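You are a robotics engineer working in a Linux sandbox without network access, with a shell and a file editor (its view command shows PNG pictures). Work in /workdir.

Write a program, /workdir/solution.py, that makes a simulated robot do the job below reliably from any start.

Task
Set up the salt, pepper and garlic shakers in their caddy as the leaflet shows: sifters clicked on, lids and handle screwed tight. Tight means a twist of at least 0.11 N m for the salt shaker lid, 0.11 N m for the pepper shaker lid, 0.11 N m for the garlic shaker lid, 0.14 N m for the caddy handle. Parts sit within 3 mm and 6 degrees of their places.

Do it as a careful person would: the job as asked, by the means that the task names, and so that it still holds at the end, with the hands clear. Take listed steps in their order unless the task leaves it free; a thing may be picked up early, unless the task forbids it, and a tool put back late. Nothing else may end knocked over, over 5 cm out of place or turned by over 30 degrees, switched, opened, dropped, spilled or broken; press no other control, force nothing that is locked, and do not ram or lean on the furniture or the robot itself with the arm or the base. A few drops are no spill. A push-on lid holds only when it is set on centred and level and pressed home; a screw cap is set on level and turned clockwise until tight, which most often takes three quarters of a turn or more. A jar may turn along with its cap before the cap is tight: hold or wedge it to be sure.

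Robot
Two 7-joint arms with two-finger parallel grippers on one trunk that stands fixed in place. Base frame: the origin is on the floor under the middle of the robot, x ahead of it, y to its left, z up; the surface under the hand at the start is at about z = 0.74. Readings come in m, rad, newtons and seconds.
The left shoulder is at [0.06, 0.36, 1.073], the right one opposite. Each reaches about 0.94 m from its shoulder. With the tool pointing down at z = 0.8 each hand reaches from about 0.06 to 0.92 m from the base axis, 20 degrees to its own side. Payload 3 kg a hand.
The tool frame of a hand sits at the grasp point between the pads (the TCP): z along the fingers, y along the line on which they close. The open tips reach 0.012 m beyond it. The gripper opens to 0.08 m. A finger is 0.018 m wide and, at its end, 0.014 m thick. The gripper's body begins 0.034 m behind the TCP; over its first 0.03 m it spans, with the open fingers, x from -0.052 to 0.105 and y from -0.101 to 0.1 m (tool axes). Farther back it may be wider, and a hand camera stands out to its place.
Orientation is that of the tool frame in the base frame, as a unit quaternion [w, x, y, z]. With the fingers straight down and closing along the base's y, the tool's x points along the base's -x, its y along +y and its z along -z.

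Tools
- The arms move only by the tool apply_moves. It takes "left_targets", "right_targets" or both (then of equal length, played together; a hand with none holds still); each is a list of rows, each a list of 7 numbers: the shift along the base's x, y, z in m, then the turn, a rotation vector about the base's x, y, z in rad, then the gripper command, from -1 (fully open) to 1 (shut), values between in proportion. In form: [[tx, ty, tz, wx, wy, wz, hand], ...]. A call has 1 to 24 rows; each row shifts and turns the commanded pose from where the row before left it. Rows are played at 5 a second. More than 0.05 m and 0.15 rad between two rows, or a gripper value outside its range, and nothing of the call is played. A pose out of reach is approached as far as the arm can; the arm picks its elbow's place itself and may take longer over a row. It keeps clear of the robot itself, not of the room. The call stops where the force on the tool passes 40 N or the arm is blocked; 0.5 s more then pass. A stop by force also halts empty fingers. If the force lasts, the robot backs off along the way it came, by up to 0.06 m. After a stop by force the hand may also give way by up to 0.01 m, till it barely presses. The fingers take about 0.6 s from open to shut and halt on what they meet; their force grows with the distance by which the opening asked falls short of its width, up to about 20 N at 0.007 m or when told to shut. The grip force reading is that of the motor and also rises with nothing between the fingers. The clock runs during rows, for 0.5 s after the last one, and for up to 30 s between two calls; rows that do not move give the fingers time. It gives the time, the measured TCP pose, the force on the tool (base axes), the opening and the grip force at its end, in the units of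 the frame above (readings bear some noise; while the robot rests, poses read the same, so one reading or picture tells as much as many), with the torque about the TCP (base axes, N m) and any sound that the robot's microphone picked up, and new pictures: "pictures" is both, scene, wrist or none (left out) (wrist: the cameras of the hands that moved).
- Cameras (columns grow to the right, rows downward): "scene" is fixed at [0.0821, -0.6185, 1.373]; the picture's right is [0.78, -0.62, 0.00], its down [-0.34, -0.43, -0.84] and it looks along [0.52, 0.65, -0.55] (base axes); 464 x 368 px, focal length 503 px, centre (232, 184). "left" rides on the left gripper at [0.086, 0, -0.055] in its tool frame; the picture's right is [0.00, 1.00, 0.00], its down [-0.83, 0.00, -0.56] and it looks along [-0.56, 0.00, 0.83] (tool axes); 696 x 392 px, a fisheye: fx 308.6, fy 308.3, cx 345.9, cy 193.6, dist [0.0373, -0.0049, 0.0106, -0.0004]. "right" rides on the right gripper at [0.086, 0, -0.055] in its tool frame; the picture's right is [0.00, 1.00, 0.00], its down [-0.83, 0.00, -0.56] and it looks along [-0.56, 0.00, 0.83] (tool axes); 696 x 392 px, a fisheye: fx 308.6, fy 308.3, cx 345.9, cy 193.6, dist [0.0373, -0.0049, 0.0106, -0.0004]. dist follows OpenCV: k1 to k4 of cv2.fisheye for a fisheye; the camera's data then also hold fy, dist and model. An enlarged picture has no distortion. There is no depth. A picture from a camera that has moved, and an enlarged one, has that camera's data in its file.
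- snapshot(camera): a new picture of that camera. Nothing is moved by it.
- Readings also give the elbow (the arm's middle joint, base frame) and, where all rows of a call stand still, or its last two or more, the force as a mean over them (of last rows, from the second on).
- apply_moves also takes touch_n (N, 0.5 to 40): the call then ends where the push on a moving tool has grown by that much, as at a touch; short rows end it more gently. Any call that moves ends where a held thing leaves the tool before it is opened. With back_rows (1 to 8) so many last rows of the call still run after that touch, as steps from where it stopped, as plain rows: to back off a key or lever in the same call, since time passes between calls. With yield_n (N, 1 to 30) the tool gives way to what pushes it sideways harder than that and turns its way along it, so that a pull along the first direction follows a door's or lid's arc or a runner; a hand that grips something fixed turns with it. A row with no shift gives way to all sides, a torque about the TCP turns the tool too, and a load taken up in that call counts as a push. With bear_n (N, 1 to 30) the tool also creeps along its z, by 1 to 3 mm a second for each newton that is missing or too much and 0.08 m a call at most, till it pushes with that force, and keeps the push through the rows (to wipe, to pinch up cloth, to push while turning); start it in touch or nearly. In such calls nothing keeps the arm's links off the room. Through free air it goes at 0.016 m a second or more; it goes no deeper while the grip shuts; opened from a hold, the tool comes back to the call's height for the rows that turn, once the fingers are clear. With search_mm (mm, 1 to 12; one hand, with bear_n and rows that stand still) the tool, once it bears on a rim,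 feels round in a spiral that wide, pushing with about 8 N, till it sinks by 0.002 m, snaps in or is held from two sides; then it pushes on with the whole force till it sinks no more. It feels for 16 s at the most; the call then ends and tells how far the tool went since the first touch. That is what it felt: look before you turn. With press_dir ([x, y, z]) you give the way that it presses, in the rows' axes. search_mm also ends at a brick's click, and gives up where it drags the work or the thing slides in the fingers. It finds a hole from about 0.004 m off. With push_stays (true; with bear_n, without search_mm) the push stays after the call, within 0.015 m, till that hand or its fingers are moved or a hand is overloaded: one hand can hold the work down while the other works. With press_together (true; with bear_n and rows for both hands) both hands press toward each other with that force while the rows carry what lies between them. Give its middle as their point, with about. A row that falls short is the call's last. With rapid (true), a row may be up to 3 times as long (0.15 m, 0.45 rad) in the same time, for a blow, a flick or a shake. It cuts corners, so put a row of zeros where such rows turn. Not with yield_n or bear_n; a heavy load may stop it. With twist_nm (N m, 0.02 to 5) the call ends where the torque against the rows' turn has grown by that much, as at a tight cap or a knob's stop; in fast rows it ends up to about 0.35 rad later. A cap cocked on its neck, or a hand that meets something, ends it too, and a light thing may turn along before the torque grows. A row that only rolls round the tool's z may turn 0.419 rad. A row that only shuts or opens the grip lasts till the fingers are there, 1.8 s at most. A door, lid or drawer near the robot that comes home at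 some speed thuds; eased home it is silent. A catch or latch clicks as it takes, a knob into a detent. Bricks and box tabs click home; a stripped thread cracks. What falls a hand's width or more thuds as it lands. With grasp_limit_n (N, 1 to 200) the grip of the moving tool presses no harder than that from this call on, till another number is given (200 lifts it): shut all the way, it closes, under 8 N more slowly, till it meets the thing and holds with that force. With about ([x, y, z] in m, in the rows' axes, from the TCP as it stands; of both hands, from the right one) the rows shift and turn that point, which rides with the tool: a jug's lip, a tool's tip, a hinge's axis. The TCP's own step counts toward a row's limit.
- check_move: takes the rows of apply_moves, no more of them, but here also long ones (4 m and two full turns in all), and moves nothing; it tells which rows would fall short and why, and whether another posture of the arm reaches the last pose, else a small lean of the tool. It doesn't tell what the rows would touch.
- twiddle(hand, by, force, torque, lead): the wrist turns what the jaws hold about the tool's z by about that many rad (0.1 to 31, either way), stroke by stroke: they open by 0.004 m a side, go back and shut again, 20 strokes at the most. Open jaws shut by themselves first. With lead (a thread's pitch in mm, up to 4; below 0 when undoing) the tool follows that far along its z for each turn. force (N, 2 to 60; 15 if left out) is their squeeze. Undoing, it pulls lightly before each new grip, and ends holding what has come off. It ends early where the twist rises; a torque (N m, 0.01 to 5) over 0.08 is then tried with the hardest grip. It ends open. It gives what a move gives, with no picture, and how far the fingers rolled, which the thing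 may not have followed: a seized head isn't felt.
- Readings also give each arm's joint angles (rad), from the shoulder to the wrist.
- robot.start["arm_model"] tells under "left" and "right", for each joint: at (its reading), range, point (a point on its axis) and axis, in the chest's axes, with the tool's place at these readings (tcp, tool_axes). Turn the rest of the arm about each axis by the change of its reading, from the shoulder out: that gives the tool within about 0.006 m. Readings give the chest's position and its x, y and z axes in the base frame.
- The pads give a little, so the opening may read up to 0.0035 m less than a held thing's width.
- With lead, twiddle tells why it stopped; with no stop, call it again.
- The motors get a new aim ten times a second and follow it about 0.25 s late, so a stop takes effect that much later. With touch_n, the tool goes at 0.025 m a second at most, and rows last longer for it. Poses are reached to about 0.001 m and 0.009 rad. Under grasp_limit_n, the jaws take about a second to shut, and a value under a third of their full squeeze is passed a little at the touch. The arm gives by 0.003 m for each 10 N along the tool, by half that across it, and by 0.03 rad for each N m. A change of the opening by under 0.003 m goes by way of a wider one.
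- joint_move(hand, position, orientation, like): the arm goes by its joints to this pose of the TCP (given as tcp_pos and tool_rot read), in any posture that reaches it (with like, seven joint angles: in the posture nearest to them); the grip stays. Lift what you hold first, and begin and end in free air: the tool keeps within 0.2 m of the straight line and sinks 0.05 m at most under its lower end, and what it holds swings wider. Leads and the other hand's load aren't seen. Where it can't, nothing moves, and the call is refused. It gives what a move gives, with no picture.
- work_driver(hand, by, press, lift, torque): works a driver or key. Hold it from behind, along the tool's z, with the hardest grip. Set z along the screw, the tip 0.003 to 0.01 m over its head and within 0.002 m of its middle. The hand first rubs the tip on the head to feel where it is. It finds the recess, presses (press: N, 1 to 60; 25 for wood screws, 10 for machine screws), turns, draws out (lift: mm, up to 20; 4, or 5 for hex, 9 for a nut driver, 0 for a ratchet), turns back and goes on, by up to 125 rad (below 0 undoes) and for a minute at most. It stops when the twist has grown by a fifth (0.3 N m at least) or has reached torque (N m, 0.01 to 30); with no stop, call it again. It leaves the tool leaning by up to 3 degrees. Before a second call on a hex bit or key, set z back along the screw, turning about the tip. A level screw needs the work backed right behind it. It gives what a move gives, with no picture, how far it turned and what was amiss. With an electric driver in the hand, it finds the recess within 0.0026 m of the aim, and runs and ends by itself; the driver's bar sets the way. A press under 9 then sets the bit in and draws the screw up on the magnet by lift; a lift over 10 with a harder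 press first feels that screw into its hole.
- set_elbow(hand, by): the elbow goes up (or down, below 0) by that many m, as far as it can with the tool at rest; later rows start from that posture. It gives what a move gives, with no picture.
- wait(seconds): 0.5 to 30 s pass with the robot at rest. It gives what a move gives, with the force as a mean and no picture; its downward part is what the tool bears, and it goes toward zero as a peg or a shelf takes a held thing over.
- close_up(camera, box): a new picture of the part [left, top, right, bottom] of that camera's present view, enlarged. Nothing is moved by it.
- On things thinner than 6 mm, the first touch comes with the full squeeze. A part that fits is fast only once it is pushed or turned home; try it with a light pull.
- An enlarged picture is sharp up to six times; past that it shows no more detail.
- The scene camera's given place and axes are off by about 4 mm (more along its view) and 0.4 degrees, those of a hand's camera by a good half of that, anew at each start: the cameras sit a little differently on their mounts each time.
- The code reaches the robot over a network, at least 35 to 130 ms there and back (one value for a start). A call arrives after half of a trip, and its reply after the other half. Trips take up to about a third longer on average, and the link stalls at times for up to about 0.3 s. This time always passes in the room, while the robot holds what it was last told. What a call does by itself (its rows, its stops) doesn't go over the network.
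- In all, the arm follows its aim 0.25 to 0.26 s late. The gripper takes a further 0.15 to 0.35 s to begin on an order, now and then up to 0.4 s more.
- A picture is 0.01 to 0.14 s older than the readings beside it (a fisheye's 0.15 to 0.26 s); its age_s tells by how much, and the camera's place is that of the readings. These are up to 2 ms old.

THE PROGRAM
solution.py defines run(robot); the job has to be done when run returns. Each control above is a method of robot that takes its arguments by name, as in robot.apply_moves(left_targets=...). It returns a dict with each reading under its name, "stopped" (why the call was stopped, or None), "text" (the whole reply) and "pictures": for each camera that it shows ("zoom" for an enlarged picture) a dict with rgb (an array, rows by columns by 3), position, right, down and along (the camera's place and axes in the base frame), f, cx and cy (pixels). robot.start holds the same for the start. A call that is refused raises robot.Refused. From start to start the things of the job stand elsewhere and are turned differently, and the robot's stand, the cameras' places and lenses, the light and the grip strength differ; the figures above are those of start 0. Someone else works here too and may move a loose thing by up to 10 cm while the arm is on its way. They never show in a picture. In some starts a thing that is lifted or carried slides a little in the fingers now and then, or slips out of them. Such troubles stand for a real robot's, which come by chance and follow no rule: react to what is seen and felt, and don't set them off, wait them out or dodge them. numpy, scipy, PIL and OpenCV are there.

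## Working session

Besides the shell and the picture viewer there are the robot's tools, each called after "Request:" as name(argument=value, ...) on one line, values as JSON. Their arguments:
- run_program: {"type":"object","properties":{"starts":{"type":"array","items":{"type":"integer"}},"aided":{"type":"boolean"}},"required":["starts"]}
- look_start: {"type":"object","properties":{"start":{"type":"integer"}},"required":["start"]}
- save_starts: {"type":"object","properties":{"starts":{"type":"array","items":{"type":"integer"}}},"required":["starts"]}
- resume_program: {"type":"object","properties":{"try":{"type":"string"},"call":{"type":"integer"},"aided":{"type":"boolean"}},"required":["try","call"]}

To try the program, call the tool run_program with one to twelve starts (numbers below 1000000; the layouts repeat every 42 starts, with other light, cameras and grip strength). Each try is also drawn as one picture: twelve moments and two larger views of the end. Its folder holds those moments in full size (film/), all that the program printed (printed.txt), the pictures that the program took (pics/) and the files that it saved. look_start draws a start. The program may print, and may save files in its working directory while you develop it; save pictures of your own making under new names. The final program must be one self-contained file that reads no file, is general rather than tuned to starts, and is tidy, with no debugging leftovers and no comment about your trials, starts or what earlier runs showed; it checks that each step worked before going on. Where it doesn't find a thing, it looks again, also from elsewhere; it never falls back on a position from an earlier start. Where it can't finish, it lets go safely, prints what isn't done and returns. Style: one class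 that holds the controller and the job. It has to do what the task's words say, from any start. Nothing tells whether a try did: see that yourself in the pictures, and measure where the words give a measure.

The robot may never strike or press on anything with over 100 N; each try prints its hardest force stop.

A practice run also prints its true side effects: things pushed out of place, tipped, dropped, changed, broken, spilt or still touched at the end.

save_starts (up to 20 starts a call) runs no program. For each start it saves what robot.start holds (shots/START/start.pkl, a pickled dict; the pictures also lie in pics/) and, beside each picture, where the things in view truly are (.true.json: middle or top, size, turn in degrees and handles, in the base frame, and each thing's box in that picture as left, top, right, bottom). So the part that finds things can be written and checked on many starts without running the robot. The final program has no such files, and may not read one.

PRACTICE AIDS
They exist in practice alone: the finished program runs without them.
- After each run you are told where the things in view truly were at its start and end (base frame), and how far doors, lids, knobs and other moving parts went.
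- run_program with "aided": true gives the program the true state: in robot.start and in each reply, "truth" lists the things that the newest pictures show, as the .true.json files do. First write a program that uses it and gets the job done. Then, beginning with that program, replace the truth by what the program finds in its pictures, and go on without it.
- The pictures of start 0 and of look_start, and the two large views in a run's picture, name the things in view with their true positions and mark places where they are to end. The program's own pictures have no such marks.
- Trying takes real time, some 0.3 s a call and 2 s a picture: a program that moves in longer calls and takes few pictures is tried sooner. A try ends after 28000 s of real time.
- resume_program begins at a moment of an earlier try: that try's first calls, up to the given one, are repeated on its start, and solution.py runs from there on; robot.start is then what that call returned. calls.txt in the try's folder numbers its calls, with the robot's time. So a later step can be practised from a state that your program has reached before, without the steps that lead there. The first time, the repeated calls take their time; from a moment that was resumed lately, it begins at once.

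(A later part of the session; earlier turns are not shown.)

```bash
cd /workdir && cat src/p3*
```

```text
# ---------------------------------------------------------------- the table from above

CELL = 0.0025
CORNER = np.array([0.15, -0.7])
GRID = CORNER + CELL * np.stack(np.meshgrid(np.arange(400), np.arange(560), indexing='ij'), -1)


def cells(points):
    return np.clip(np.round((points[..., :2] - CORNER) / CELL).astype(int), 0, np.array(GRID.shape[:2]) - 1)


def from_above(views, images, z, stride=1):
    """Each view's image laid onto the plane at height z, and how far each cell of it can be trusted."""
    grid = GRID[::stride, ::stride]
    points = np.dstack([grid, np.full(grid.shape[:2], z)])
    layers, weights = [], []
    for view, image in zip(views, images):
        layers.append(sample(image, project(view, points)))
        weights.append(shows(view, points) * unit(view.eye - points)[..., 2] ** 3)
    return np.array(layers), np.array(weights, 'f4')


def blend(layers, weights):
    return (layers * weights).sum(0) / (weights.sum(0) + 0.02)


def along_lines(image, lines, angle, cell=CELL):
    """For each cell, the image's mean over line segments (mm) turned by angle and moved there."""
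    points = np.vstack([np.linspace(a, b, int(np.linalg.norm(np.subtract(a, b))) + 1) for a, b in lines])
    steps = np.round(points @ turn(UP * angle)[:2, :2].T * MM / cell).astype(int)
    half = np.abs(steps).max(0)
    kernel = np.zeros(2 * half + 1, 'f4')
    np.add.at(kernel, tuple((steps + half).T), 1 / len(steps))
    return cv2.filter2D(image.astype('f4'), -1, kernel, borderType=cv2.BORDER_CONSTANT)


def strongest(scores, angles, level=TABLE):
    """The best of a stack of score maps, one for each angle, and the pose that it stands for."""
    k, i, j = np.unravel_index(np.argmax(scores), np.shape(scores))
    return scores[k][i, j], frame(turn(UP * angles[k]), [*GRID[i, j], level])


def find_leaflet(views):
    """The leaflet's blocks, from the line on which its white sheet meets the table and from its sides."""
    white = []
    for view in views:
        a, b, light = chroma(view.rgb)
        white.append(((np.hypot(a, b) < 0.15) & (light > np.median(light) - 0.5)).astype('f4'))
    paper = blend(*from_above(views, white, TABLE))
    angles = np.radians(np.arange(-30, 31, 1.5))
    sheet = [((x, -205), (x, 205)) for x in (4, 10)]
    around = [((x, -205), (x, 205)) for x in (-4, -10)] + [((4, y), (12, y)) for y in range(-260, 261) if abs(y) > 230]
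    score, pose = strongest([along_lines(paper, sheet, a) - along_lines(paper, around, a) for a in angles], angles)
    if score < 0.3:
        return []
    face = place(pose, np.array([[(z / 2, y, z) for y in range(-280, 281)] for z in range(10, 120, 5)]) * MM)
    across = blend(np.array([sample(image, project(view, face)) for view, image in zip(views, white)]),
                   np.array([shows(view, face) for view in views])).mean(0)
    margins = np.r_[[-1] * 10, [1] * 10, [0] * 401, [1] * 10, [-1] * 10]
    pose = moved(pose, pose[:3, 1] * (np.correlate(across, margins).argmax() - 60) * MM)
    wedge = [(x, y, z) for x, z in ((-2, 0), (133, 266), (200, 266), (200, 0)) for y in (-211, 211)]
    return [place(pose, np.array(wedge) * MM)]


def find_boards(views):
    """The blocks of the two boards and of the rails at their far ends."""
    layers, weights = from_above(views, [chroma(view.rgb)[2] for view in views], TABLE + BOARD)
    slopes = np.array([np.gradient(layer) for layer in layers])
    angles = np.radians(np.arange(-24, 25, 1.5))
    sharp = []
    for angle in angles:
        turned_slopes = np.einsum('ab,vahw->bvhw', turn(UP * angle)[:2, :2].astype('f4'), slopes)
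        ridge = np.abs(turned_slopes) - np.abs(turned_slopes[::-1])
        sharp.append([blend(np.clip(part / 0.05, 0, 1), weights) for part in ridge])
    slabs, rails, free = [], [], 1
    for half in (100, 65):
        scores = [free * (along_lines(across, [((x, -half), (x, half)) for x in (-135, 135)], angle) * half
                          + along_lines(along, [((-135, y), (135, y)) for y in (-half, half)], angle) * 135)
                  for angle, (across, along) in zip(angles, sharp)]
        score, pose = strongest(scores, angles)
        if score > 0.3 * (135 + half):
            slabs.append(place(pose, box((-135, 135), (-half, half), (0, 9))))
            rails.append(place(pose, box((122, 136), (-half, half), (0, 39))))
            if half == 100:
                rails.append(place(pose, drum(4, 0, 19) + [0.075, -0.072, 0]))
            free = np.linalg.norm(GRID - pose[:2, 3], axis=2) > 0.2
    return slabs, rails


def cloth_heights(views):
    """How high the towel and the shirt may reach over each cell, carved from their silhouettes."""
    masks = []
    for view in views:
        a, b, _ = chroma(view.rgb)
        cloth = ((a < -0.15) & (np.abs(b) < 0.16)) | ((a > 0.31) & (b < -0.42))
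        cloth = cv2.morphologyEx(cv2.medianBlur(cloth.astype('u1'), 3), cv2.MORPH_CLOSE, np.ones((7, 7)))
        masks.append(cloth.astype('f4'))
    heights, solid = 0, True
    for z in np.arange(0.005, 0.11, 0.01):
        solid = solid & (blend(*from_above(views, masks, TABLE + z, 2)) > (0.5 if z < 0.01 else 0.8))
        if z < 0.01:
            _, labels, stats, _ = cv2.connectedComponentsWithStats(solid.astype('u1'))
            solid &= stats[labels, cv2.CC_STAT_AREA] * (2 * CELL) ** 2 > 0.002
        heights = heights + 0.01 * solid
    return TABLE + np.kron(heights, np.ones((2, 2)))


# ---------------------------------------------------------------- finding parts

def patches(view, colour):
    """The middles and the long axes' ends of the patches of a colour, in pixels."""
    mask = (tints(view.rgb)[..., colour] > 0.3) & view.mask
    contours, _ = cv2.findContours(mask.astype('u1'), cv2.RETR_EXTERNAL, cv2.CHAIN_APPROX_NONE)
    return [cv2.convexHull(contour)[:, 0].astype(float) for contour in contours if cv2.contourArea(contour) > 20]


def footprint(view, hull, z):
    """The middle, long direction, length and width of a patch that lies at height z."""
    centre, size, degrees = cv2.minAreaRect((on_level(view, hull, z)[:, :2] / MM).astype('f4'))
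    angle = np.radians(degrees + 90 * (size[1] > size[0]))
    return np.array([*centre, z / MM]) * MM, angle, max(size) * MM, min(size) * MM


def through(pose, point, target):
    """The pose, shifted so that its own point comes to lie at target."""
    return moved(pose, target - place(pose, point))


def colour_seeds(view, kind, colour):
    """Rough poses of a part, one or more for each patch of its colour."""
    seeds = []
    if kind == 'caddy':
        for spice in SPICES:
            tag = np.array([POCKET[spice][0] / MM, *np.add(TAG.low, TAG.high) / 2]) * MM
            for hull in patches(view, COLOUR[spice]):
                centre, angle, length, _ = footprint(view, hull, TABLE + tag[2])
                if 0.045 < length < 0.08:
                    seeds += [through(frame(turn(UP * (angle + flip))), tag, centre) for flip in (0, np.pi)]
        return seeds
    for hull in patches(view, colour):
        if kind == 'jar':
            band = np.array([0, -LABEL.plane, (LABEL.band + LABEL.top) / 2]) * MM
            for pitch in np.radians([0, -22, 18, -90]):
                lying = resting(kind, frame(turn([pitch, 0, 0])), TABLE + 0.003)
                centre, angle, length, width = footprint(view, hull, place(lying, band)[2])
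                for flip in (0, np.pi):
                    pose = through(frame(turn(UP * (angle + flip))) @ lying, band, centre)
                    if 0.022 < length < 0.06 and width < 0.03 and local(pose, view.eye)[1] < -0.03:
                        seeds.append(pose)
        else:
            centre, _, length, width = footprint(view, hull, TABLE + 0.004 + HEIGHT[kind] * 0.6)
            if 0.025 < length < 0.085 and width > 0.014:
                seeds.append(through(np.eye(4), UP * HEIGHT[kind] * 0.6, centre))
    return seeds


def handle_colours(view):
    """How much each pixel looks like the handle's dark wood beside the table's, and like its ferrule."""
    a, b, light = chroma(view.rgb)
    size = 2 * int(view.focal[0] / 10) + 1
    around = cv2.medianBlur(np.clip(light * 45, 0, 255).astype('u1'), size) / 45
    warm = np.interp(a, [0.08, 0.16, 0.6, 0.7], [0, 1, 1, 0]) * np.interp(-b, [0, 0.1], [0, 1])
    brown = warm * np.clip((around - light) / 0.6 + (a + b + 0.06) / 0.25, 0, 1)
    brass = np.interp(-b, [0.42, 0.65], [0, 1]) * np.interp(a, [0, 0.1, 0.3, 0.4], [0, 1, 1, 0])
    return brown.astype('f4'), brass.astype('f4')


def peaks(scores, count):
    """The layer and the place of each of the highest peaks in a stack of coarse maps."""
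    for _ in range(count):
        k, i, j = np.unravel_index(scores.argmax(), scores.shape)
        if scores[k, i, j] > 0.03:
            yield k, np.array([*GRID[2 * i, 2 * j], TABLE + 0.002])
        scores[:, max(i - 5, 0):i + 6, max(j - 5, 0):j + 6] = 0


def handle_seeds(views, vacant):
    """Rough poses of the handle, from brown columns, brown bars and brass spots where the table is vacant."""
    brown, brass = zip(*map(handle_colours, views))
    free = vacant(np.insert(GRID[::2, ::2], 2, TABLE + 0.012, axis=2))

    def ridges(images, z):
        level = blend(*from_above(views, images, TABLE + z, 2))
        return free * (level - cv2.blur(level, (11, 11)))

    def lying(angle, height, spot):
        return through(frame(turn(UP * angle) @ turn([0, np.pi / 2, 0])), UP * height, spot + UP * 0.013)

    levels = [ridges(brown, z) for z in np.arange(0.018, 0.12, 0.02)]
    angles = np.arange(12) * np.pi / 12
    bars = np.array([along_lines(levels[0], [((-50, 0), (50, 0))], angle, 2 * CELL) for angle in angles])
    seeds = [frame(position=spot) for _, spot in peaks(np.mean(levels, 0)[None], 4)]
    for k, spot in peaks(bars, 3):
        seeds += [lying(angles[k] + flip, height, spot) for flip in (0, np.pi) for height in (0.048, 0.06, 0.072)]
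    for _, spot in peaks(cv2.blur(ridges(brass, 0.016), (3, 3))[None], 2):
        seeds += [frame(position=spot), *(lying(2 * angle, 0.009, spot) for angle in angles)]
    return seeds


def upside_down(kind, pose):
    """The pose turned over, so that the part's outline stays much as it was."""
    pivot = (LABEL.band + LABEL.top) / 2 * MM if kind == 'jar' else HEIGHT[kind] / 2
    return turned(pose, pose[:3, 0] * np.pi, place(pose, UP * pivot))


def greyness(views, pose):
    """The share of a jar's faces, below their coloured bands, that shows as paper or salt or pepper."""
    face = box(np.linspace(-16, 16, 7), [-LABEL.plane], np.linspace(10, 52, 12))
    grey = [0]
    for view in views:
        for quarter in facing_quarters(local(pose, view.eye), 0.4):
            points = place(pose, face @ quarter.T)
            a, b, _ = chroma(sample(view.rgb, project(view, points)[None])[0])
            grey += list(np.hypot(a, b)[shows(view, points)] < 0.13)
    return np.mean(grey)


def plausible(kind, pose):
    """1 if a part could rest like this on the table or on a board, and down to 0.6 if it could not."""
    lowest = TABLE + pose[2, 3] - resting(kind, pose)[2, 3]
    hover = max(TABLE - lowest, lowest - TABLE - BOARD)
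    slant = abs(wrap(4 * tilt(pose))) / 4 * (kind in ('jar', 'handle'))
    return min(np.interp(hover, [0.004, 0.015], [1, 0.6]), np.interp(slant, [0.42, 0.52], [1, 0.6]))


def alike(kind, a, b):
    axis = 0 if kind == 'caddy' else 2
    return np.linalg.norm(middle(kind, a) - middle(kind, b)) < 0.004 and a[:3, axis] @ b[:3, axis] > 0.99


def best_fit(views, part, seeds, reaches, others):
    """The fits of a part from each of the seeds, as pairs of a score and a pose, the best first."""
    found, tried = [], []
    spread = LEVEL if part.kind == 'caddy' else LOOSE
    for seed in seeds:
        if any(alike(part.kind, seed, pose) for pose in tried):
            continue
        pose, support = fit(views, part.kind, part.colour, seed, reaches, others, spread)
        if part.kind == 'jar' and abs(pose[2, 2]) < 0.6 and support > 0.2:
            pose = max(pose, upside_down('jar', pose), key=lambda option: greyness(views, option))
        tried += [seed, pose]
        found.append((support * plausible(part.kind, pose), pose))
    return sorted(found, key=lambda entry: -entry[0])


def variants(kind, pose):
    """The pose and those that an outline may be mistaken for."""
    if kind not in ('sifter', 'lid'):
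        return [pose]
    level = through(np.eye(4), UP * HEIGHT[kind] / 2, middle(kind, pose))
    return [pose, level] + [turned(level, 0.45 * axis, middle(kind, pose)) for axis in ring(5)]


def search(views, parts, known, others):
    """Finds parts in wide views, away from the known blocks. Returns triples of score, part and pose."""
    def vacant(points):
        on_table = (np.abs(points[..., :2] - [0.65, 0]) < [0.4, 0.66]).all(-1)
        return on_table & (gaps(taken, points).min(-1) > 0.002)

    taken, options, found = solids(known), [], []
    for part in parts:
        if part.kind == 'handle':
            seeds = handle_seeds(views, vacant)
        else:
            seeds = [seed for view in views for seed in colour_seeds(view, part.kind, part.colour)]
        reaches = (8, 6, 4, 3, 2, 1.5)
        fits = best_fit(views, part, [seed for seed in seeds if vacant(middle(part.kind, seed))], reaches, others)
        again = [option for _, pose in fits[:6] for option in variants(part.kind, pose)]
        fits += best_fit(views, part, again, reaches[2:], others)
        options += [(score, part, pose) for score, pose in fits if score > 0.25]
    for score, part, pose in sorted(options, key=lambda option: -option[0] - (option[1].kind == 'caddy')):
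        if all(part is not other for _, other, _ in found) and vacant(middle(part.kind, pose)):
            found.append((score, part, pose))
            known = known + [place(pose, block) for block in blocks(part.kind)]
            taken = solids(known)
    return found
```

```bash
cd /workdir && cat src/p4*; sed -n 1,400p src/p5*
```

```text
# ---------------------------------------------------------------- the arms

DOWN = np.diag([-1.0, 1.0, -1.0])
REACH = 0.717
TWIST = 2.72


def tool(position, yaw=0.0, lean=0.0):
    """A tool pose. At yaw 0 the camera is on the robot's side; a positive lean lifts it."""
    return frame(turn(UP * yaw) @ DOWN @ turn([0, lean, 0]), position)


def leaning(pose):
    return np.pi - tilt(pose)


def backed(pose, distance):
    return moved(pose, -distance * pose[:3, 2])


def raised(pose, z):
    return moved(pose, UP * max(z - pose[2, 3], 0))


def shoulder(hand):
    return np.array([0.06, 0.36 * SIDE[hand], 1.073])


def wrist(hand, pose):
    """The wrist's centre, which sits off the tool's axis on the side of the shoulder."""
    on_axis = place(pose, -0.207 * UP)
    toward = shoulder(hand) - on_axis
    return on_axis + 0.088 * unit(toward - pose[:3, 2] * (toward @ pose[:3, 2]))


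def stretch(hand, pose):
    return np.linalg.norm(wrist(hand, pose) - shoulder(hand))


def twist(hand, pose):
    """About how far the last joint is turned from the middle of its range."""
    x, y, _ = local(pose, shoulder(hand))
    return wrap(np.arctan2(y, x) + SIDE[hand] * np.pi / 4)


def posture(hand, pose):
    """A tool pose as its position, its lean, and its yaw as the last joint's range allows it."""
    lean = swing(-UP, pose[:3, 2])
    upright = turn(-lean) @ pose[:3, :3] @ DOWN
    x, y, _ = pose[:3, 3] - shoulder(hand)
    expected = np.arctan2(y, x) - SIDE[hand] * np.pi / 4 + twist(hand, pose)
    return np.r_[pose[:3, 3], lean, expected + wrap(np.arctan2(upright[1, 0], upright[0, 0]) - expected)]


def path(hand, start, goal, step):
    """Poses a row apart, from start to goal, that stay within the arm's reach and twist."""
    a, b = posture(hand, start), posture(hand, goal)
    count = int(np.ceil(max(np.linalg.norm((b - a)[:3]) / step, np.linalg.norm((b - a)[3:]) / 0.13, 1e-6)))
    poses = []
    for p in np.linspace(a, b, count + 1)[1:]:
        pose = frame(turn(p[3:6]) @ turn(UP * p[6]) @ DOWN, p[:3])
        excess = max(stretch(hand, pose) - REACH - 0.001, 0)
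        poses.append(moved(pose, excess * unit((shoulder(hand) - p[:3]) * [1, 1, 0])))
    return poses


def skin(block, spacing):
    """Points on the faces of a block with eight corners."""
    corners = block.reshape(2, 2, 2, 3)
    sizes = [np.linalg.norm(block[k] - block[0]) for k in (4, 2, 1)]
    steps = np.array(list(product(*(np.linspace(0, 1, int(size / spacing) + 2) for size in sizes))))
    steps = steps[(steps % 1 == 0).any(1)]
    return np.einsum('na,nb,nc,abcd->nd', *np.stack([1 - steps.T, steps.T], -1), corners)


@cache
def hand_points(opening):
    """Points on the hand, those on the pads first."""
    spacings = (8, 8, 12, 12, 17, 15, 15, 20, 40)
    return np.vstack([skin(block, spacing * MM) for block, spacing in zip(gripper_blocks(opening), spacings)])


PAD_POINTS = 2 * len(skin(gripper_blocks(0)[0], 8 * MM))
FOREARM = MM * np.vstack([ring(12)[:7, [0, 2, 1]] * [60, 0, -60] + [x, y, 0]
                          for x, y in [*product([0], range(-55, 126, 36)), (50, 110), (100, 100)]])


def forearm_points(hand, pose):
    """Points under the wrist and the forearm, which bulges toward the other arm."""
    centre = wrist(hand, pose)
    back = unit(shoulder(hand) - centre)
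    left = unit(np.cross(pose[:3, 2], back))
    return centre + FOREARM @ [back, -SIDE[hand] * left, np.cross(left, back)]


def grasps(kind, lean):
    """The tool's poses in a part's frame for a grasp at this lean to the part's axis, each with a cost."""
    at = lambda height, back=0: backed(tool(UP * height * MM, 0, lean), back * MM)
    along = np.cos(lean)
    if kind == 'jar':
        return [(at(65), 0), (at(73), 3)] if along > 0.8 else [(at(65), 0), (at(46), 0), (at(28), 0.3)]
    if kind == 'handle':
        return [(at(108.5), 0)] if along > 0.85 else [(at(107, 4), 0.5 * (along < 0.5)), (at(62, 2), 6 * (along > 0.5))]
    if abs(along) < 0.4:
        return [(at(HEIGHT[kind] / MM / 2), 0)]
    tips = 12.5 * abs(along) + 9 * abs(np.sin(lean))
    clearances = {'sifter': [(2, 0), (4, 2.5)], 'lid': [(5, 0), (14, 1.5), (17.5, 4)]}[kind]
    centred = [(at(tips + clear if along > 0 else HEIGHT[kind] / MM - tips - clear), cost) for clear, cost in clearances]
    short = [(moved(pose, [np.sign(lean) * 5 * MM, 0, 0]), cost + 2) for pose, cost in centred if along < 0.96]
    return centred + short


# ---------------------------------------------------------------- the job

OPEN, SHUT = 0.08, 0.0
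CRUISE = TABLE + 0.155      # the hand and its load cross the table above this height
WIDTH = {'jar': 0.046, 'sifter': 0.035, 'lid': 0.043, 'handle': 0.030}
OVERLAP = {'jar': 0.0285, 'sifter': 0.0085, 'lid': 0.018, 'handle': 0.010}   # of a part with its seat
THREAD = {'lid': SimpleNamespace(lead=3.0, travel=0.0044, torque=0.2, squeeze=17),
          'handle': SimpleNamespace(lead=1.25, travel=0.0035, torque=0.24, squeeze=27)}
STROKE = 1.0                # how far a leaning hand turns a thread with one grip
# Where the left hand looks over the table from, as x, y, z, yaw and lean; the right hand mirrors it.
LOOKOUTS = [[(0.42, 0.32, 1.05, 0, 0.2), (0.62, 0.35, 1.04, -1.1, 0.15), (0.62, 0.19, 1.03, 0.5, 0.3)],
            [(0.70, 0.22, 1.0, 0, -0.1), (0.45, 0.19, 1.0, 1.2, 0.1), (0.32, 0.19, 1.05, -0.5, -0.2)]]
PARKED = (0.36, 0.42, 1.05, 0, 0)
WALLS = [box((0, 2000), (590 * side, 2000 * side), (0, 2000)) for side in SIDE.values()]
CLOSE_REACHES = (4, 3, 2, 1.2, 0.8, 0.5, 0.4)
first = itemgetter(0)


def own_side(hand, x, y, z, yaw, lean):
    return tool((x, y * SIDE[hand], z), yaw * SIDE[hand], lean)


def differ(a, b):
    """The distance and the angle between two poses."""
    return np.linalg.norm(a[:3, 3] - b[:3, 3]), np.linalg.norm(turn_vector(a[:3, :3].T @ b[:3, :3]))


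def spins(kind, pose):
    """The poses that look the same as this one."""
    count = 4 if kind == 'jar' else 36
    return [pose @ frame(turn(UP * k * 2 * np.pi / count)) for k in range(count)]


def spun_like(kind, pose, other):
    """Of the poses that look the same as this one, the nearest to another."""
    if kind in PROFILE:
        return frame(turn(swing(other[:3, 2], pose[:3, 2])) @ other[:3, :3], pose[:3, 3])
    return min(spins(kind, pose), key=lambda option: differ(option, other)[1])


def squared(kind, pose):
    """The pose of a round part, spun until its y is level."""
    if kind not in PROFILE or abs(pose[2, 2]) > 0.9999:
        return pose
    return pose @ frame(turn(UP * np.arctan2(pose[2, 1], pose[2, 0])))


def levelled(pose, about):
    return turned(pose, swing(pose[:3, 2], UP), about)


def flattened(kind, pose):
    """The nearest pose in which a part stands on an end or lies on a side."""
    pose = squared(kind, pose)
    axis = pose[:3, np.argmax(np.abs(pose[2, :3]))]
    return turned(pose, swing(axis, UP * np.sign(axis[2])), middle(kind, pose))


class Job:
    """The controller and the job. A step that goes wrong raises RuntimeError and is tried anew."""

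    def __init__(self, robot):
        self.robot = robot
        self.readings = robot.start
        self.grip = dict.fromkeys(SIDE, OPEN)
        self.cameras = {}
        self.slabs, self.rails, self.leaflet, self.cloth = [], [], [], None
        self.held = self.active = None
        self.snapped = False
        self.shunned = []
        self.caddy = self.part('caddy', 'caddy')
        jars = [self.part(f'{spice} shaker', 'jar', COLOUR[spice], self.caddy, POCKET[spice]) for spice in SPICES]
        sifters = [self.part(f'{spice} sifter', 'sifter', jar.colour, jar, UP * 0.0835)
                   for spice, jar in zip(SPICES, jars)]
        lids = [self.part(f'{spice} shaker lid', 'lid', jar.colour, jar, UP * 0.0762)
                for spice, jar in zip(SPICES, jars)]
        handle = self.part('caddy handle', 'handle', DARK, self.caddy, STUD + UP * THREAD['handle'].travel)
        self.stages = [jars, sifters, lids, [handle]]
        self.parts = [self.caddy, *jars, *sifters, *lids, handle]

    @staticmethod
    def part(name, kind, colour=DARK, base=None, seat=None):
        return SimpleNamespace(name=name, kind=kind, colour=colour, base=base, seat=seat,
                               pose=None, lost=True, mounted=False, fast=False, tries=0, searches=0)

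    # ------------------------------------------------------------ moving

    def tcp(self, hand):
        w, *xyz = self.readings[f'{hand}_tool_rot']
        return frame(Rotation.from_quat([*xyz, w]).as_matrix(), self.readings[f'{hand}_tcp_pos'])

    def opening(self, hand):
        return self.readings[f'{hand}_opening']

    def note(self, reply):
        """Takes in a reply's readings and follows what is held."""
        self.readings = reply
        self.snapped |= 'snap' in str(reply.get('heard'))
        if self.held:
            hand, part = self.held.hand, self.held.part
            self.update(part, self.tcp(hand) @ self.held.pose)
            if self.opening(hand) < 0.5 * self.held.width:
                self.held, part.lost = None, True
                raise RuntimeError(f'the {part.name} slipped out of the fingers')
        return reply

    def move(self, ways, step=0.04, rest=0, **options):
        """Takes each hand through its list of poses. Returns why the move stopped early, or None."""
        rows = {}
        for hand, way in ways.items():
            poses = [self.tcp(hand)]
            for goal in way:
                poses += path(hand, poses[-1], goal, step)
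            rows[hand] = [[*(b[:3, 3] - a[:3, 3]), *turn_vector(b[:3, :3] @ a[:3, :3].T)]
                          for a, b in zip(poses, poses[1:])]
        count = max(map(len, rows.values())) + rest
        targets = {f'{hand}_targets': [[*map(float, row), 1 - 2 * self.grip[hand] / OPEN]
                                       for row in own + [[0] * 6] * (count - len(own))]
                   for hand, own in rows.items()}
        for first in range(0, count, 24):
            batch = {name: own[first:first + 24] for name, own in targets.items()}
            stopped = self.note(self.robot.apply_moves(**batch, **options))['stopped']
            if stopped:
                return stopped
        return None

    def go(self, hand, *way, **options):
        """A move that has to arrive."""
        stopped = self.move({hand: way}, **options)
        distance, angle = differ(self.tcp(hand), way[-1])
        if stopped or distance > 0.02 or angle > 0.06:
            self.shunned.append((hand, way[-1]))
            raise RuntimeError(f'the {hand} hand did not arrive: {stopped}')

    def set_grip(self, hand, opening, limit=200):
        self.grip[hand] = opening
        self.move({hand: []}, rest=1, grasp_limit_n=limit)

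    def cruising(self, hand, *poses):
        """The height of the TCP at which the hand and its load, turned as in any of poses, clear everything."""
        points = np.vstack(gripper_blocks(OPEN))
        if self.held and self.held.hand == hand:
            points = np.vstack([points, place(self.held.pose, np.vstack(blocks(self.held.part.kind)))])
        return CRUISE - min((points @ pose[2, :3]).min() for pose in poses)

    def way_to(self, hand, goal):
        """Poses that lead up and across to the goal, raised to the cruising height."""
        start = self.tcp(hand)
        z = self.cruising(hand, start, *path(hand, start, goal, 1))
        return [raised(start, z), raised(goal, z), raised(goal, self.cruising(hand, goal))]

    def come_over(self, hand, goal):
        """Brings a hand to rest above a pose, with the other one out of its way."""
        other = next(name for name in SIDE if name != hand)
        parked = own_side(other, *PARKED)
        if differ(self.tcp(other), parked)[0] > 0.03:
            self.move({other: self.way_to(other, parked)})
        self.active = hand
        self.go(hand, *self.way_to(hand, goal), rest=2)

    # ------------------------------------------------------------ looking

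    def view(self, hand, picture):
        tcp, camera = self.tcp(hand), self.cameras[hand]
        fingers = [place(tcp, block) for block in gripper_blocks(self.opening(hand))[:5]]
        return make_view(picture, camera.gains, tcp @ camera.mount, fingers)

    def wide_view(self, hand):
        return self.view(hand, self.robot.snapshot(camera=hand)['pictures'][hand])

    def close_view(self, hand, *parts):
        lens = self.cameras[hand].lens
        lens.pose = self.tcp(hand) @ self.cameras[hand].mount
        pixels = project(lens, np.vstack([block for part in parts for block in self.blocks_of(part)]))
        size = np.array(lens.mask.shape[::-1])
        half = int(np.clip(np.ptp(pixels, axis=0).max() / 2 + 30, 55, size[1] / 2 - 1))
        centre = np.clip((pixels.min(0) + pixels.max(0)) / 2, half, size - half).astype(int)
        reply = self.robot.close_up(camera=hand, box=[*map(int, centre - half), *map(int, centre + half)])
        return self.view(hand, reply['pictures']['zoom'])

    def calibrate(self, hand, pictures):
        """Finds a camera's colour cast from the wood, and its mount from the open fingers' pads."""
        gains = white_balance(pictures)
        views = [make_view(picture, gains, MOUNT) for picture in pictures]
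        seeds = [frame(position=MOUNT[:3, :3] @ shift) for shift in box((-4, 0, 4), (-4, 0, 4), (-6, 0, 6))]
        fits = [fit(views, 'pads', DARK, seed, CLOSE_REACHES, spread=[0.003] * 3 + [0.002] * 3) for seed in seeds]
        pads = max(fits, key=itemgetter(1))[0]
        self.cameras[hand] = SimpleNamespace(gains=gains, mount=np.linalg.inv(pads) @ MOUNT, lens=views[0])

    def survey(self, lookouts):
        """Looks over the table with both hands and finds all loose things."""
        self.grip = dict.fromkeys(SIDE, OPEN)
        shots = []
        for lookout in lookouts:
            self.move({hand: self.way_to(hand, own_side(hand, *lookout)) for hand in SIDE}, rest=3)
            shots += [(hand, self.readings, self.robot.snapshot(camera=hand)['pictures'][hand]) for hand in SIDE]
        for hand in SIDE.keys() - self.cameras.keys():
            self.calibrate(hand, [picture for name, _, picture in shots if name == hand])
        views = []
        for hand, self.readings, picture in shots:
            views.append(self.view(hand, picture))
        if self.cloth is None:
            self.leaflet = find_leaflet(views)
            self.slabs, self.rails = find_boards(views)
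            self.cloth = cloth_heights(views)
        self.find(views, [part for part in self.parts if not part.mounted], 0.3)

    def find(self, views, parts, least):
        """Seeks parts in wide views, and takes what is found with more than the least support."""
        placed = [part for part in self.parts if not part.lost and not any(self.rests_on(part, p) for p in parts)]
        known = [block for part in placed for block in self.blocks_of(part)]
        others = solids(self.leaflet + self.rails + known)
        for support, part, pose in search(views, parts, known + self.leaflet, others):
            if support > least:
                self.update(part, self.settled(part, views, pose, (4, 3, 2, 1.5), others))

    def glance(self, hand):
        """Checks the loose things in a hand's wide view, and follows those that have moved."""
        view = self.wide_view(hand)
        loose = [part for part in self.parts if not part.mounted and not (self.held and self.held.part is part)]
        for part in loose:
            if not part.lost:
                others = self.hiding(part)
                points = place(part.pose, outline(part.kind, part.colour, view, part.pose)[:, :3])
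                if (shows(view, points) & ~hidden(others, view.eye, points)).sum() > 0.7 * len(points):
                    part.lost = fit([view], part.kind, part.colour, part.pose, (4, 3, 2, 1.5), others)[1] < 0.28
        if any(part.lost for part in loose):
            self.find([view], [part for part in loose if part.lost], 0.5)

    def inspect(self, part, views):
        """Measures a loose part in close views, the last of which has to show it there."""
        others, reaches = self.hiding(part), (8, 6, *CLOSE_REACHES)
        pose = best_fit(views, part, variants(part.kind, part.pose), reaches, others)[0][1]
        pose = self.settled(part, views, pose, CLOSE_REACHES, others)
        if fit(views[-1:], part.kind, part.colour, pose, (0.8, 0.5, 0.4), others)[1] < 0.42:
            part.lost = True
            raise RuntimeError(f'the {part.name} is not where it was')
        self.update(part, spun_like(part.kind, pose, part.pose))

    def refit(self, part, view):
        """Measures an upright part that should be about where it is believed to be. Tells whether it is."""
        lean = 0.004 if part.kind == 'jar' else 0.05
        spread = LEVEL if part is self.caddy else (0.004, 0.004, 0.003, lean, lean, 0.1)
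        start = levelled(part.pose, middle(part.kind, part.pose))
        pose, support = fit([view], part.kind, part.colour, start, CLOSE_REACHES, self.hiding(part), spread)
        if support > 0.38:
            self.update(part, pose)
        return support > 0.38

    def measure(self, hand, *parts):
        """Measures the caddy or parts in it, from where the hand is or else from a step aside."""
        tcp = self.tcp(hand)
        aside = moved(tcp, np.copysign(0.08, -tcp[0, 1]) * tcp[:3, 1])
        for way in ([], [raised(aside, self.cruising(hand, tcp))]):
            if way:
                self.move({hand: way}, rest=2)
            view = self.close_view(hand, *parts)
            missing = [part for part in parts if not self.refit(part, view)]
            if not missing:
                return
        for part in (self.caddy, *missing):
            part.lost, part.mounted, part.fast = True, False, False
        raise RuntimeError(f'the {missing[0].name} is not where it was')

    def measure_held(self):
        """Measures how the held part sits in the fingers. Tells whether it could be made out."""
        hand, part = self.held.hand, self.held.part
        view, tcp = self.close_view(hand, part), self.tcp(hand)
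        taken = tcp @ self.held.taken
        spread = (0.005, 0.002, 0.005, 0.05, 0.2, 0.05)
        seeds = [moved(turned(taken, tcp[:3, 1] * angle, tcp[:3, 3]), -UP * sag)
                 for sag in (0, 0.007, 0.014, 0.021) for angle in (0, -0.25, 0.25, -0.55, 0.55)]
        fits = [fit([view], part.kind, part.colour, seed, (6, *CLOSE_REACHES), spread=spread, axes=tcp[:3, :3])
                for seed in seeds]
        pose, support = max(fits, key=lambda result: result[1] - min(differ(result[0], taken)[1] / 3, 0.07))
        if support > 0.42:
            self.held.pose = np.linalg.inv(tcp) @ pose
            self.update(part, pose)
        return support > 0.42

    # ------------------------------------------------------------ what is where

    def rests_on(self, part, base):
        return part is base or (part.mounted and self.rests_on(part.base, base))

    def level_under(self, part, point):
        """The height of the table, a board or the caddy's pockets under a point."""
        spot = np.array([*point[:2], TABLE + 0.001])
        if part is not self.caddy and gaps(solids(self.blocks_of(self.caddy)), spot).min() < 0:
            return TABLE + POCKET['salt'][2]
        return TABLE + BOARD * (gaps(solids(self.slabs), spot).min() < 0.002)

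    def settled(self, part, views, pose, reaches, others):
        """The pose, or one near it that fits about as well and in which the part rests flat."""
        flat = resting(part.kind, flattened(part.kind, pose), self.level_under(part, middle(part.kind, pose)))
        flat, support = fit(views, part.kind, part.colour, flat, reaches, others, FLAT)
        free = fit(views, part.kind, part.colour, pose, reaches[-1:], others)[1]
        return flat if support > free - 0.04 else pose

    def update(self, base, pose):
        """Gives a part a new pose; what is mounted on it goes along."""
        for part in self.parts:
            if part is not base and self.rests_on(part, base):
                part.pose = pose @ np.linalg.inv(base.pose) @ part.pose
        base.pose, base.lost = pose, False

    @staticmethod
    def blocks_of(part):
        return [] if part.pose is None else [place(part.pose, block) for block in blocks(part.kind)]

    def around(self, part):
        """The blocks of everything but this part, the boards and the table."""
        return self.leaflet + self.rails + [block for other in self.parts if other is not part
                                            for block in self.blocks_of(other)]

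    def hiding(self, part):
        return solids(self.around(part))

    def seat(self, part):
        """The pose of a part that has been set on its base, but not yet screwed."""
        position = place(part.base.pose, part.seat)
        return frame(levelled(part.base.pose, position)[:3, :3], position)

    def misfit(self, part):
        """How far a part is beside its seat, how far above it, and how much it leans."""
        offset = middle(part.kind, part.pose) - middle(part.kind, self.seat(part))
        return np.hypot(*offset[:2]), offset[2], tilt(part.pose)

    def note_seated(self, part):
        """Notes whether a part, as last seen, sits on its base."""
        beside, above, lean = self.misfit(part)
        part.mounted = beside < 0.004 and -0.007 < above < 0.003 and lean < 0.1
        part.fast = part.mounted and (part.kind == 'jar' or part.kind == 'sifter' and self.snapped)

    # ------------------------------------------------------------ planning

    def room(self, part, near):
        """The solids near a point. Those that the fingers have to come close to count for less."""
        floor = [box((0, 2000), (-1000, 1000), (0, TABLE / MM))] + self.slabs
        if not self.held and np.linalg.norm(near - middle(part.kind, part.pose)) < 0.001:
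            floor += self.blocks_of(part)
        things = WALLS + self.leaflet + [block for block in self.around(part)
                                         if np.linalg.norm(block.mean(0)[:2] - near[:2]) < 0.4]
        room = solids(floor + things)
        room.margins = np.array([0.0015] * len(floor) + [0.005] * len(things))
        return room

    def crowding(self, hand, poses, opening, room):
        """How near a hand's poses bring it to things, and how deep into cloth."""
        points = np.array([np.vstack([place(pose, hand_points(opening)), forearm_points(hand, pose)])
                           for pose in poses])
        gap = gaps(room, points).min((0, 1))
        rows, columns = np.moveaxis(cells(points), -1, 0)
        sunk = np.where(self.cloth[rows, columns] > TABLE, self.cloth[rows, columns] - points[..., 2], 0).clip(0)
        return (4 * np.exp(-gap.clip(0) / room.margins).sum() + 4000 * (-gap).clip(0).sum()
                + 200 * sunk[:, :PAD_POINTS].max() + 150 * sunk.max())

    def cost(self, hand, poses, opening, room):
        """How bad a hand's poses are: near the arm's limits, crowded, tried in vain, or a long way round."""
        lean, wound = leaning(poses[0]), abs(twist(hand, poses[0]))
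        spans = [stretch(hand, pose) for pose in poses]
        if lean > 0.95 or wound > TWIST or max(spans) > REACH or min(spans) < 0.27:
            return np.inf
        vain = sum(name == hand and np.less(differ(raised(pose, 2), raised(poses[0], 2)), (0.06, 0.4)).all()
                   for name, pose in self.shunned)
        effort = 0.5 * min(differ(self.tcp(hand), poses[0])[1], 0.6) + 0.5 * (hand != self.active)
        return (self.crowding(hand, poses, opening, room) + 3 * vain + effort + 0.02 * wound ** 4 + lean ** 2
                + np.interp(max(spans), [0.27, 0.4, 0.6, 0.69, REACH - 0.004, REACH], [2, 0, 0, 0.4, 1.3, 4]))

    def grasp_cost(self, hand, part, pose, grasp, room):
        """The cost of a grasp (the tool's pose in the part's frame), with that of a blocked view."""
        tcp = pose @ grasp
        cost = self.cost(hand, [backed(tcp, d) for d in (0, 0.025, 0.07)], self.jaws(part), room)
        if np.isfinite(cost):
            eye = place(backed(tcp, 0.07), MOUNT[:3, 3])
            cost += 4 * hidden(room.hiding, eye, place(pose, np.vstack(blocks(part.kind)))).mean()
        return cost

    @staticmethod
    def jaws(part):
        return WIDTH[part.kind] + 0.009

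    def best_release(self, hand, part, grasp, goals):
        """The cost and the tool pose for putting a part down at the best of goals, with this grasp."""
        options = [(extra + self.cost(hand, [pose @ grasp], self.jaws(part), room), pose @ grasp)
                   for extra, room, poses in goals for pose in poses]
        return min(options, key=first, default=(np.inf, None))

    def seat_goals(self, part):
        seat = self.seat(part)
        return [(0, self.room(part, seat[:3, 3]), spins(part.kind, seat))]

    def free_spots(self, part, radius):
        """A few places on the bare table, far from other things and near the caddy."""
        spots = box(np.arange(380, 760, 20), np.arange(-460, 461, 20), [TABLE / MM])
        bare = cv2.distanceTransform((self.cloth <= TABLE).astype('u1'), cv2.DIST_L2, 3) * CELL
        free = np.minimum(gaps(solids(self.slabs + self.around(part)), spots + UP * 0.004).min(1),
                          bare[tuple(cells(spots).T)])
```

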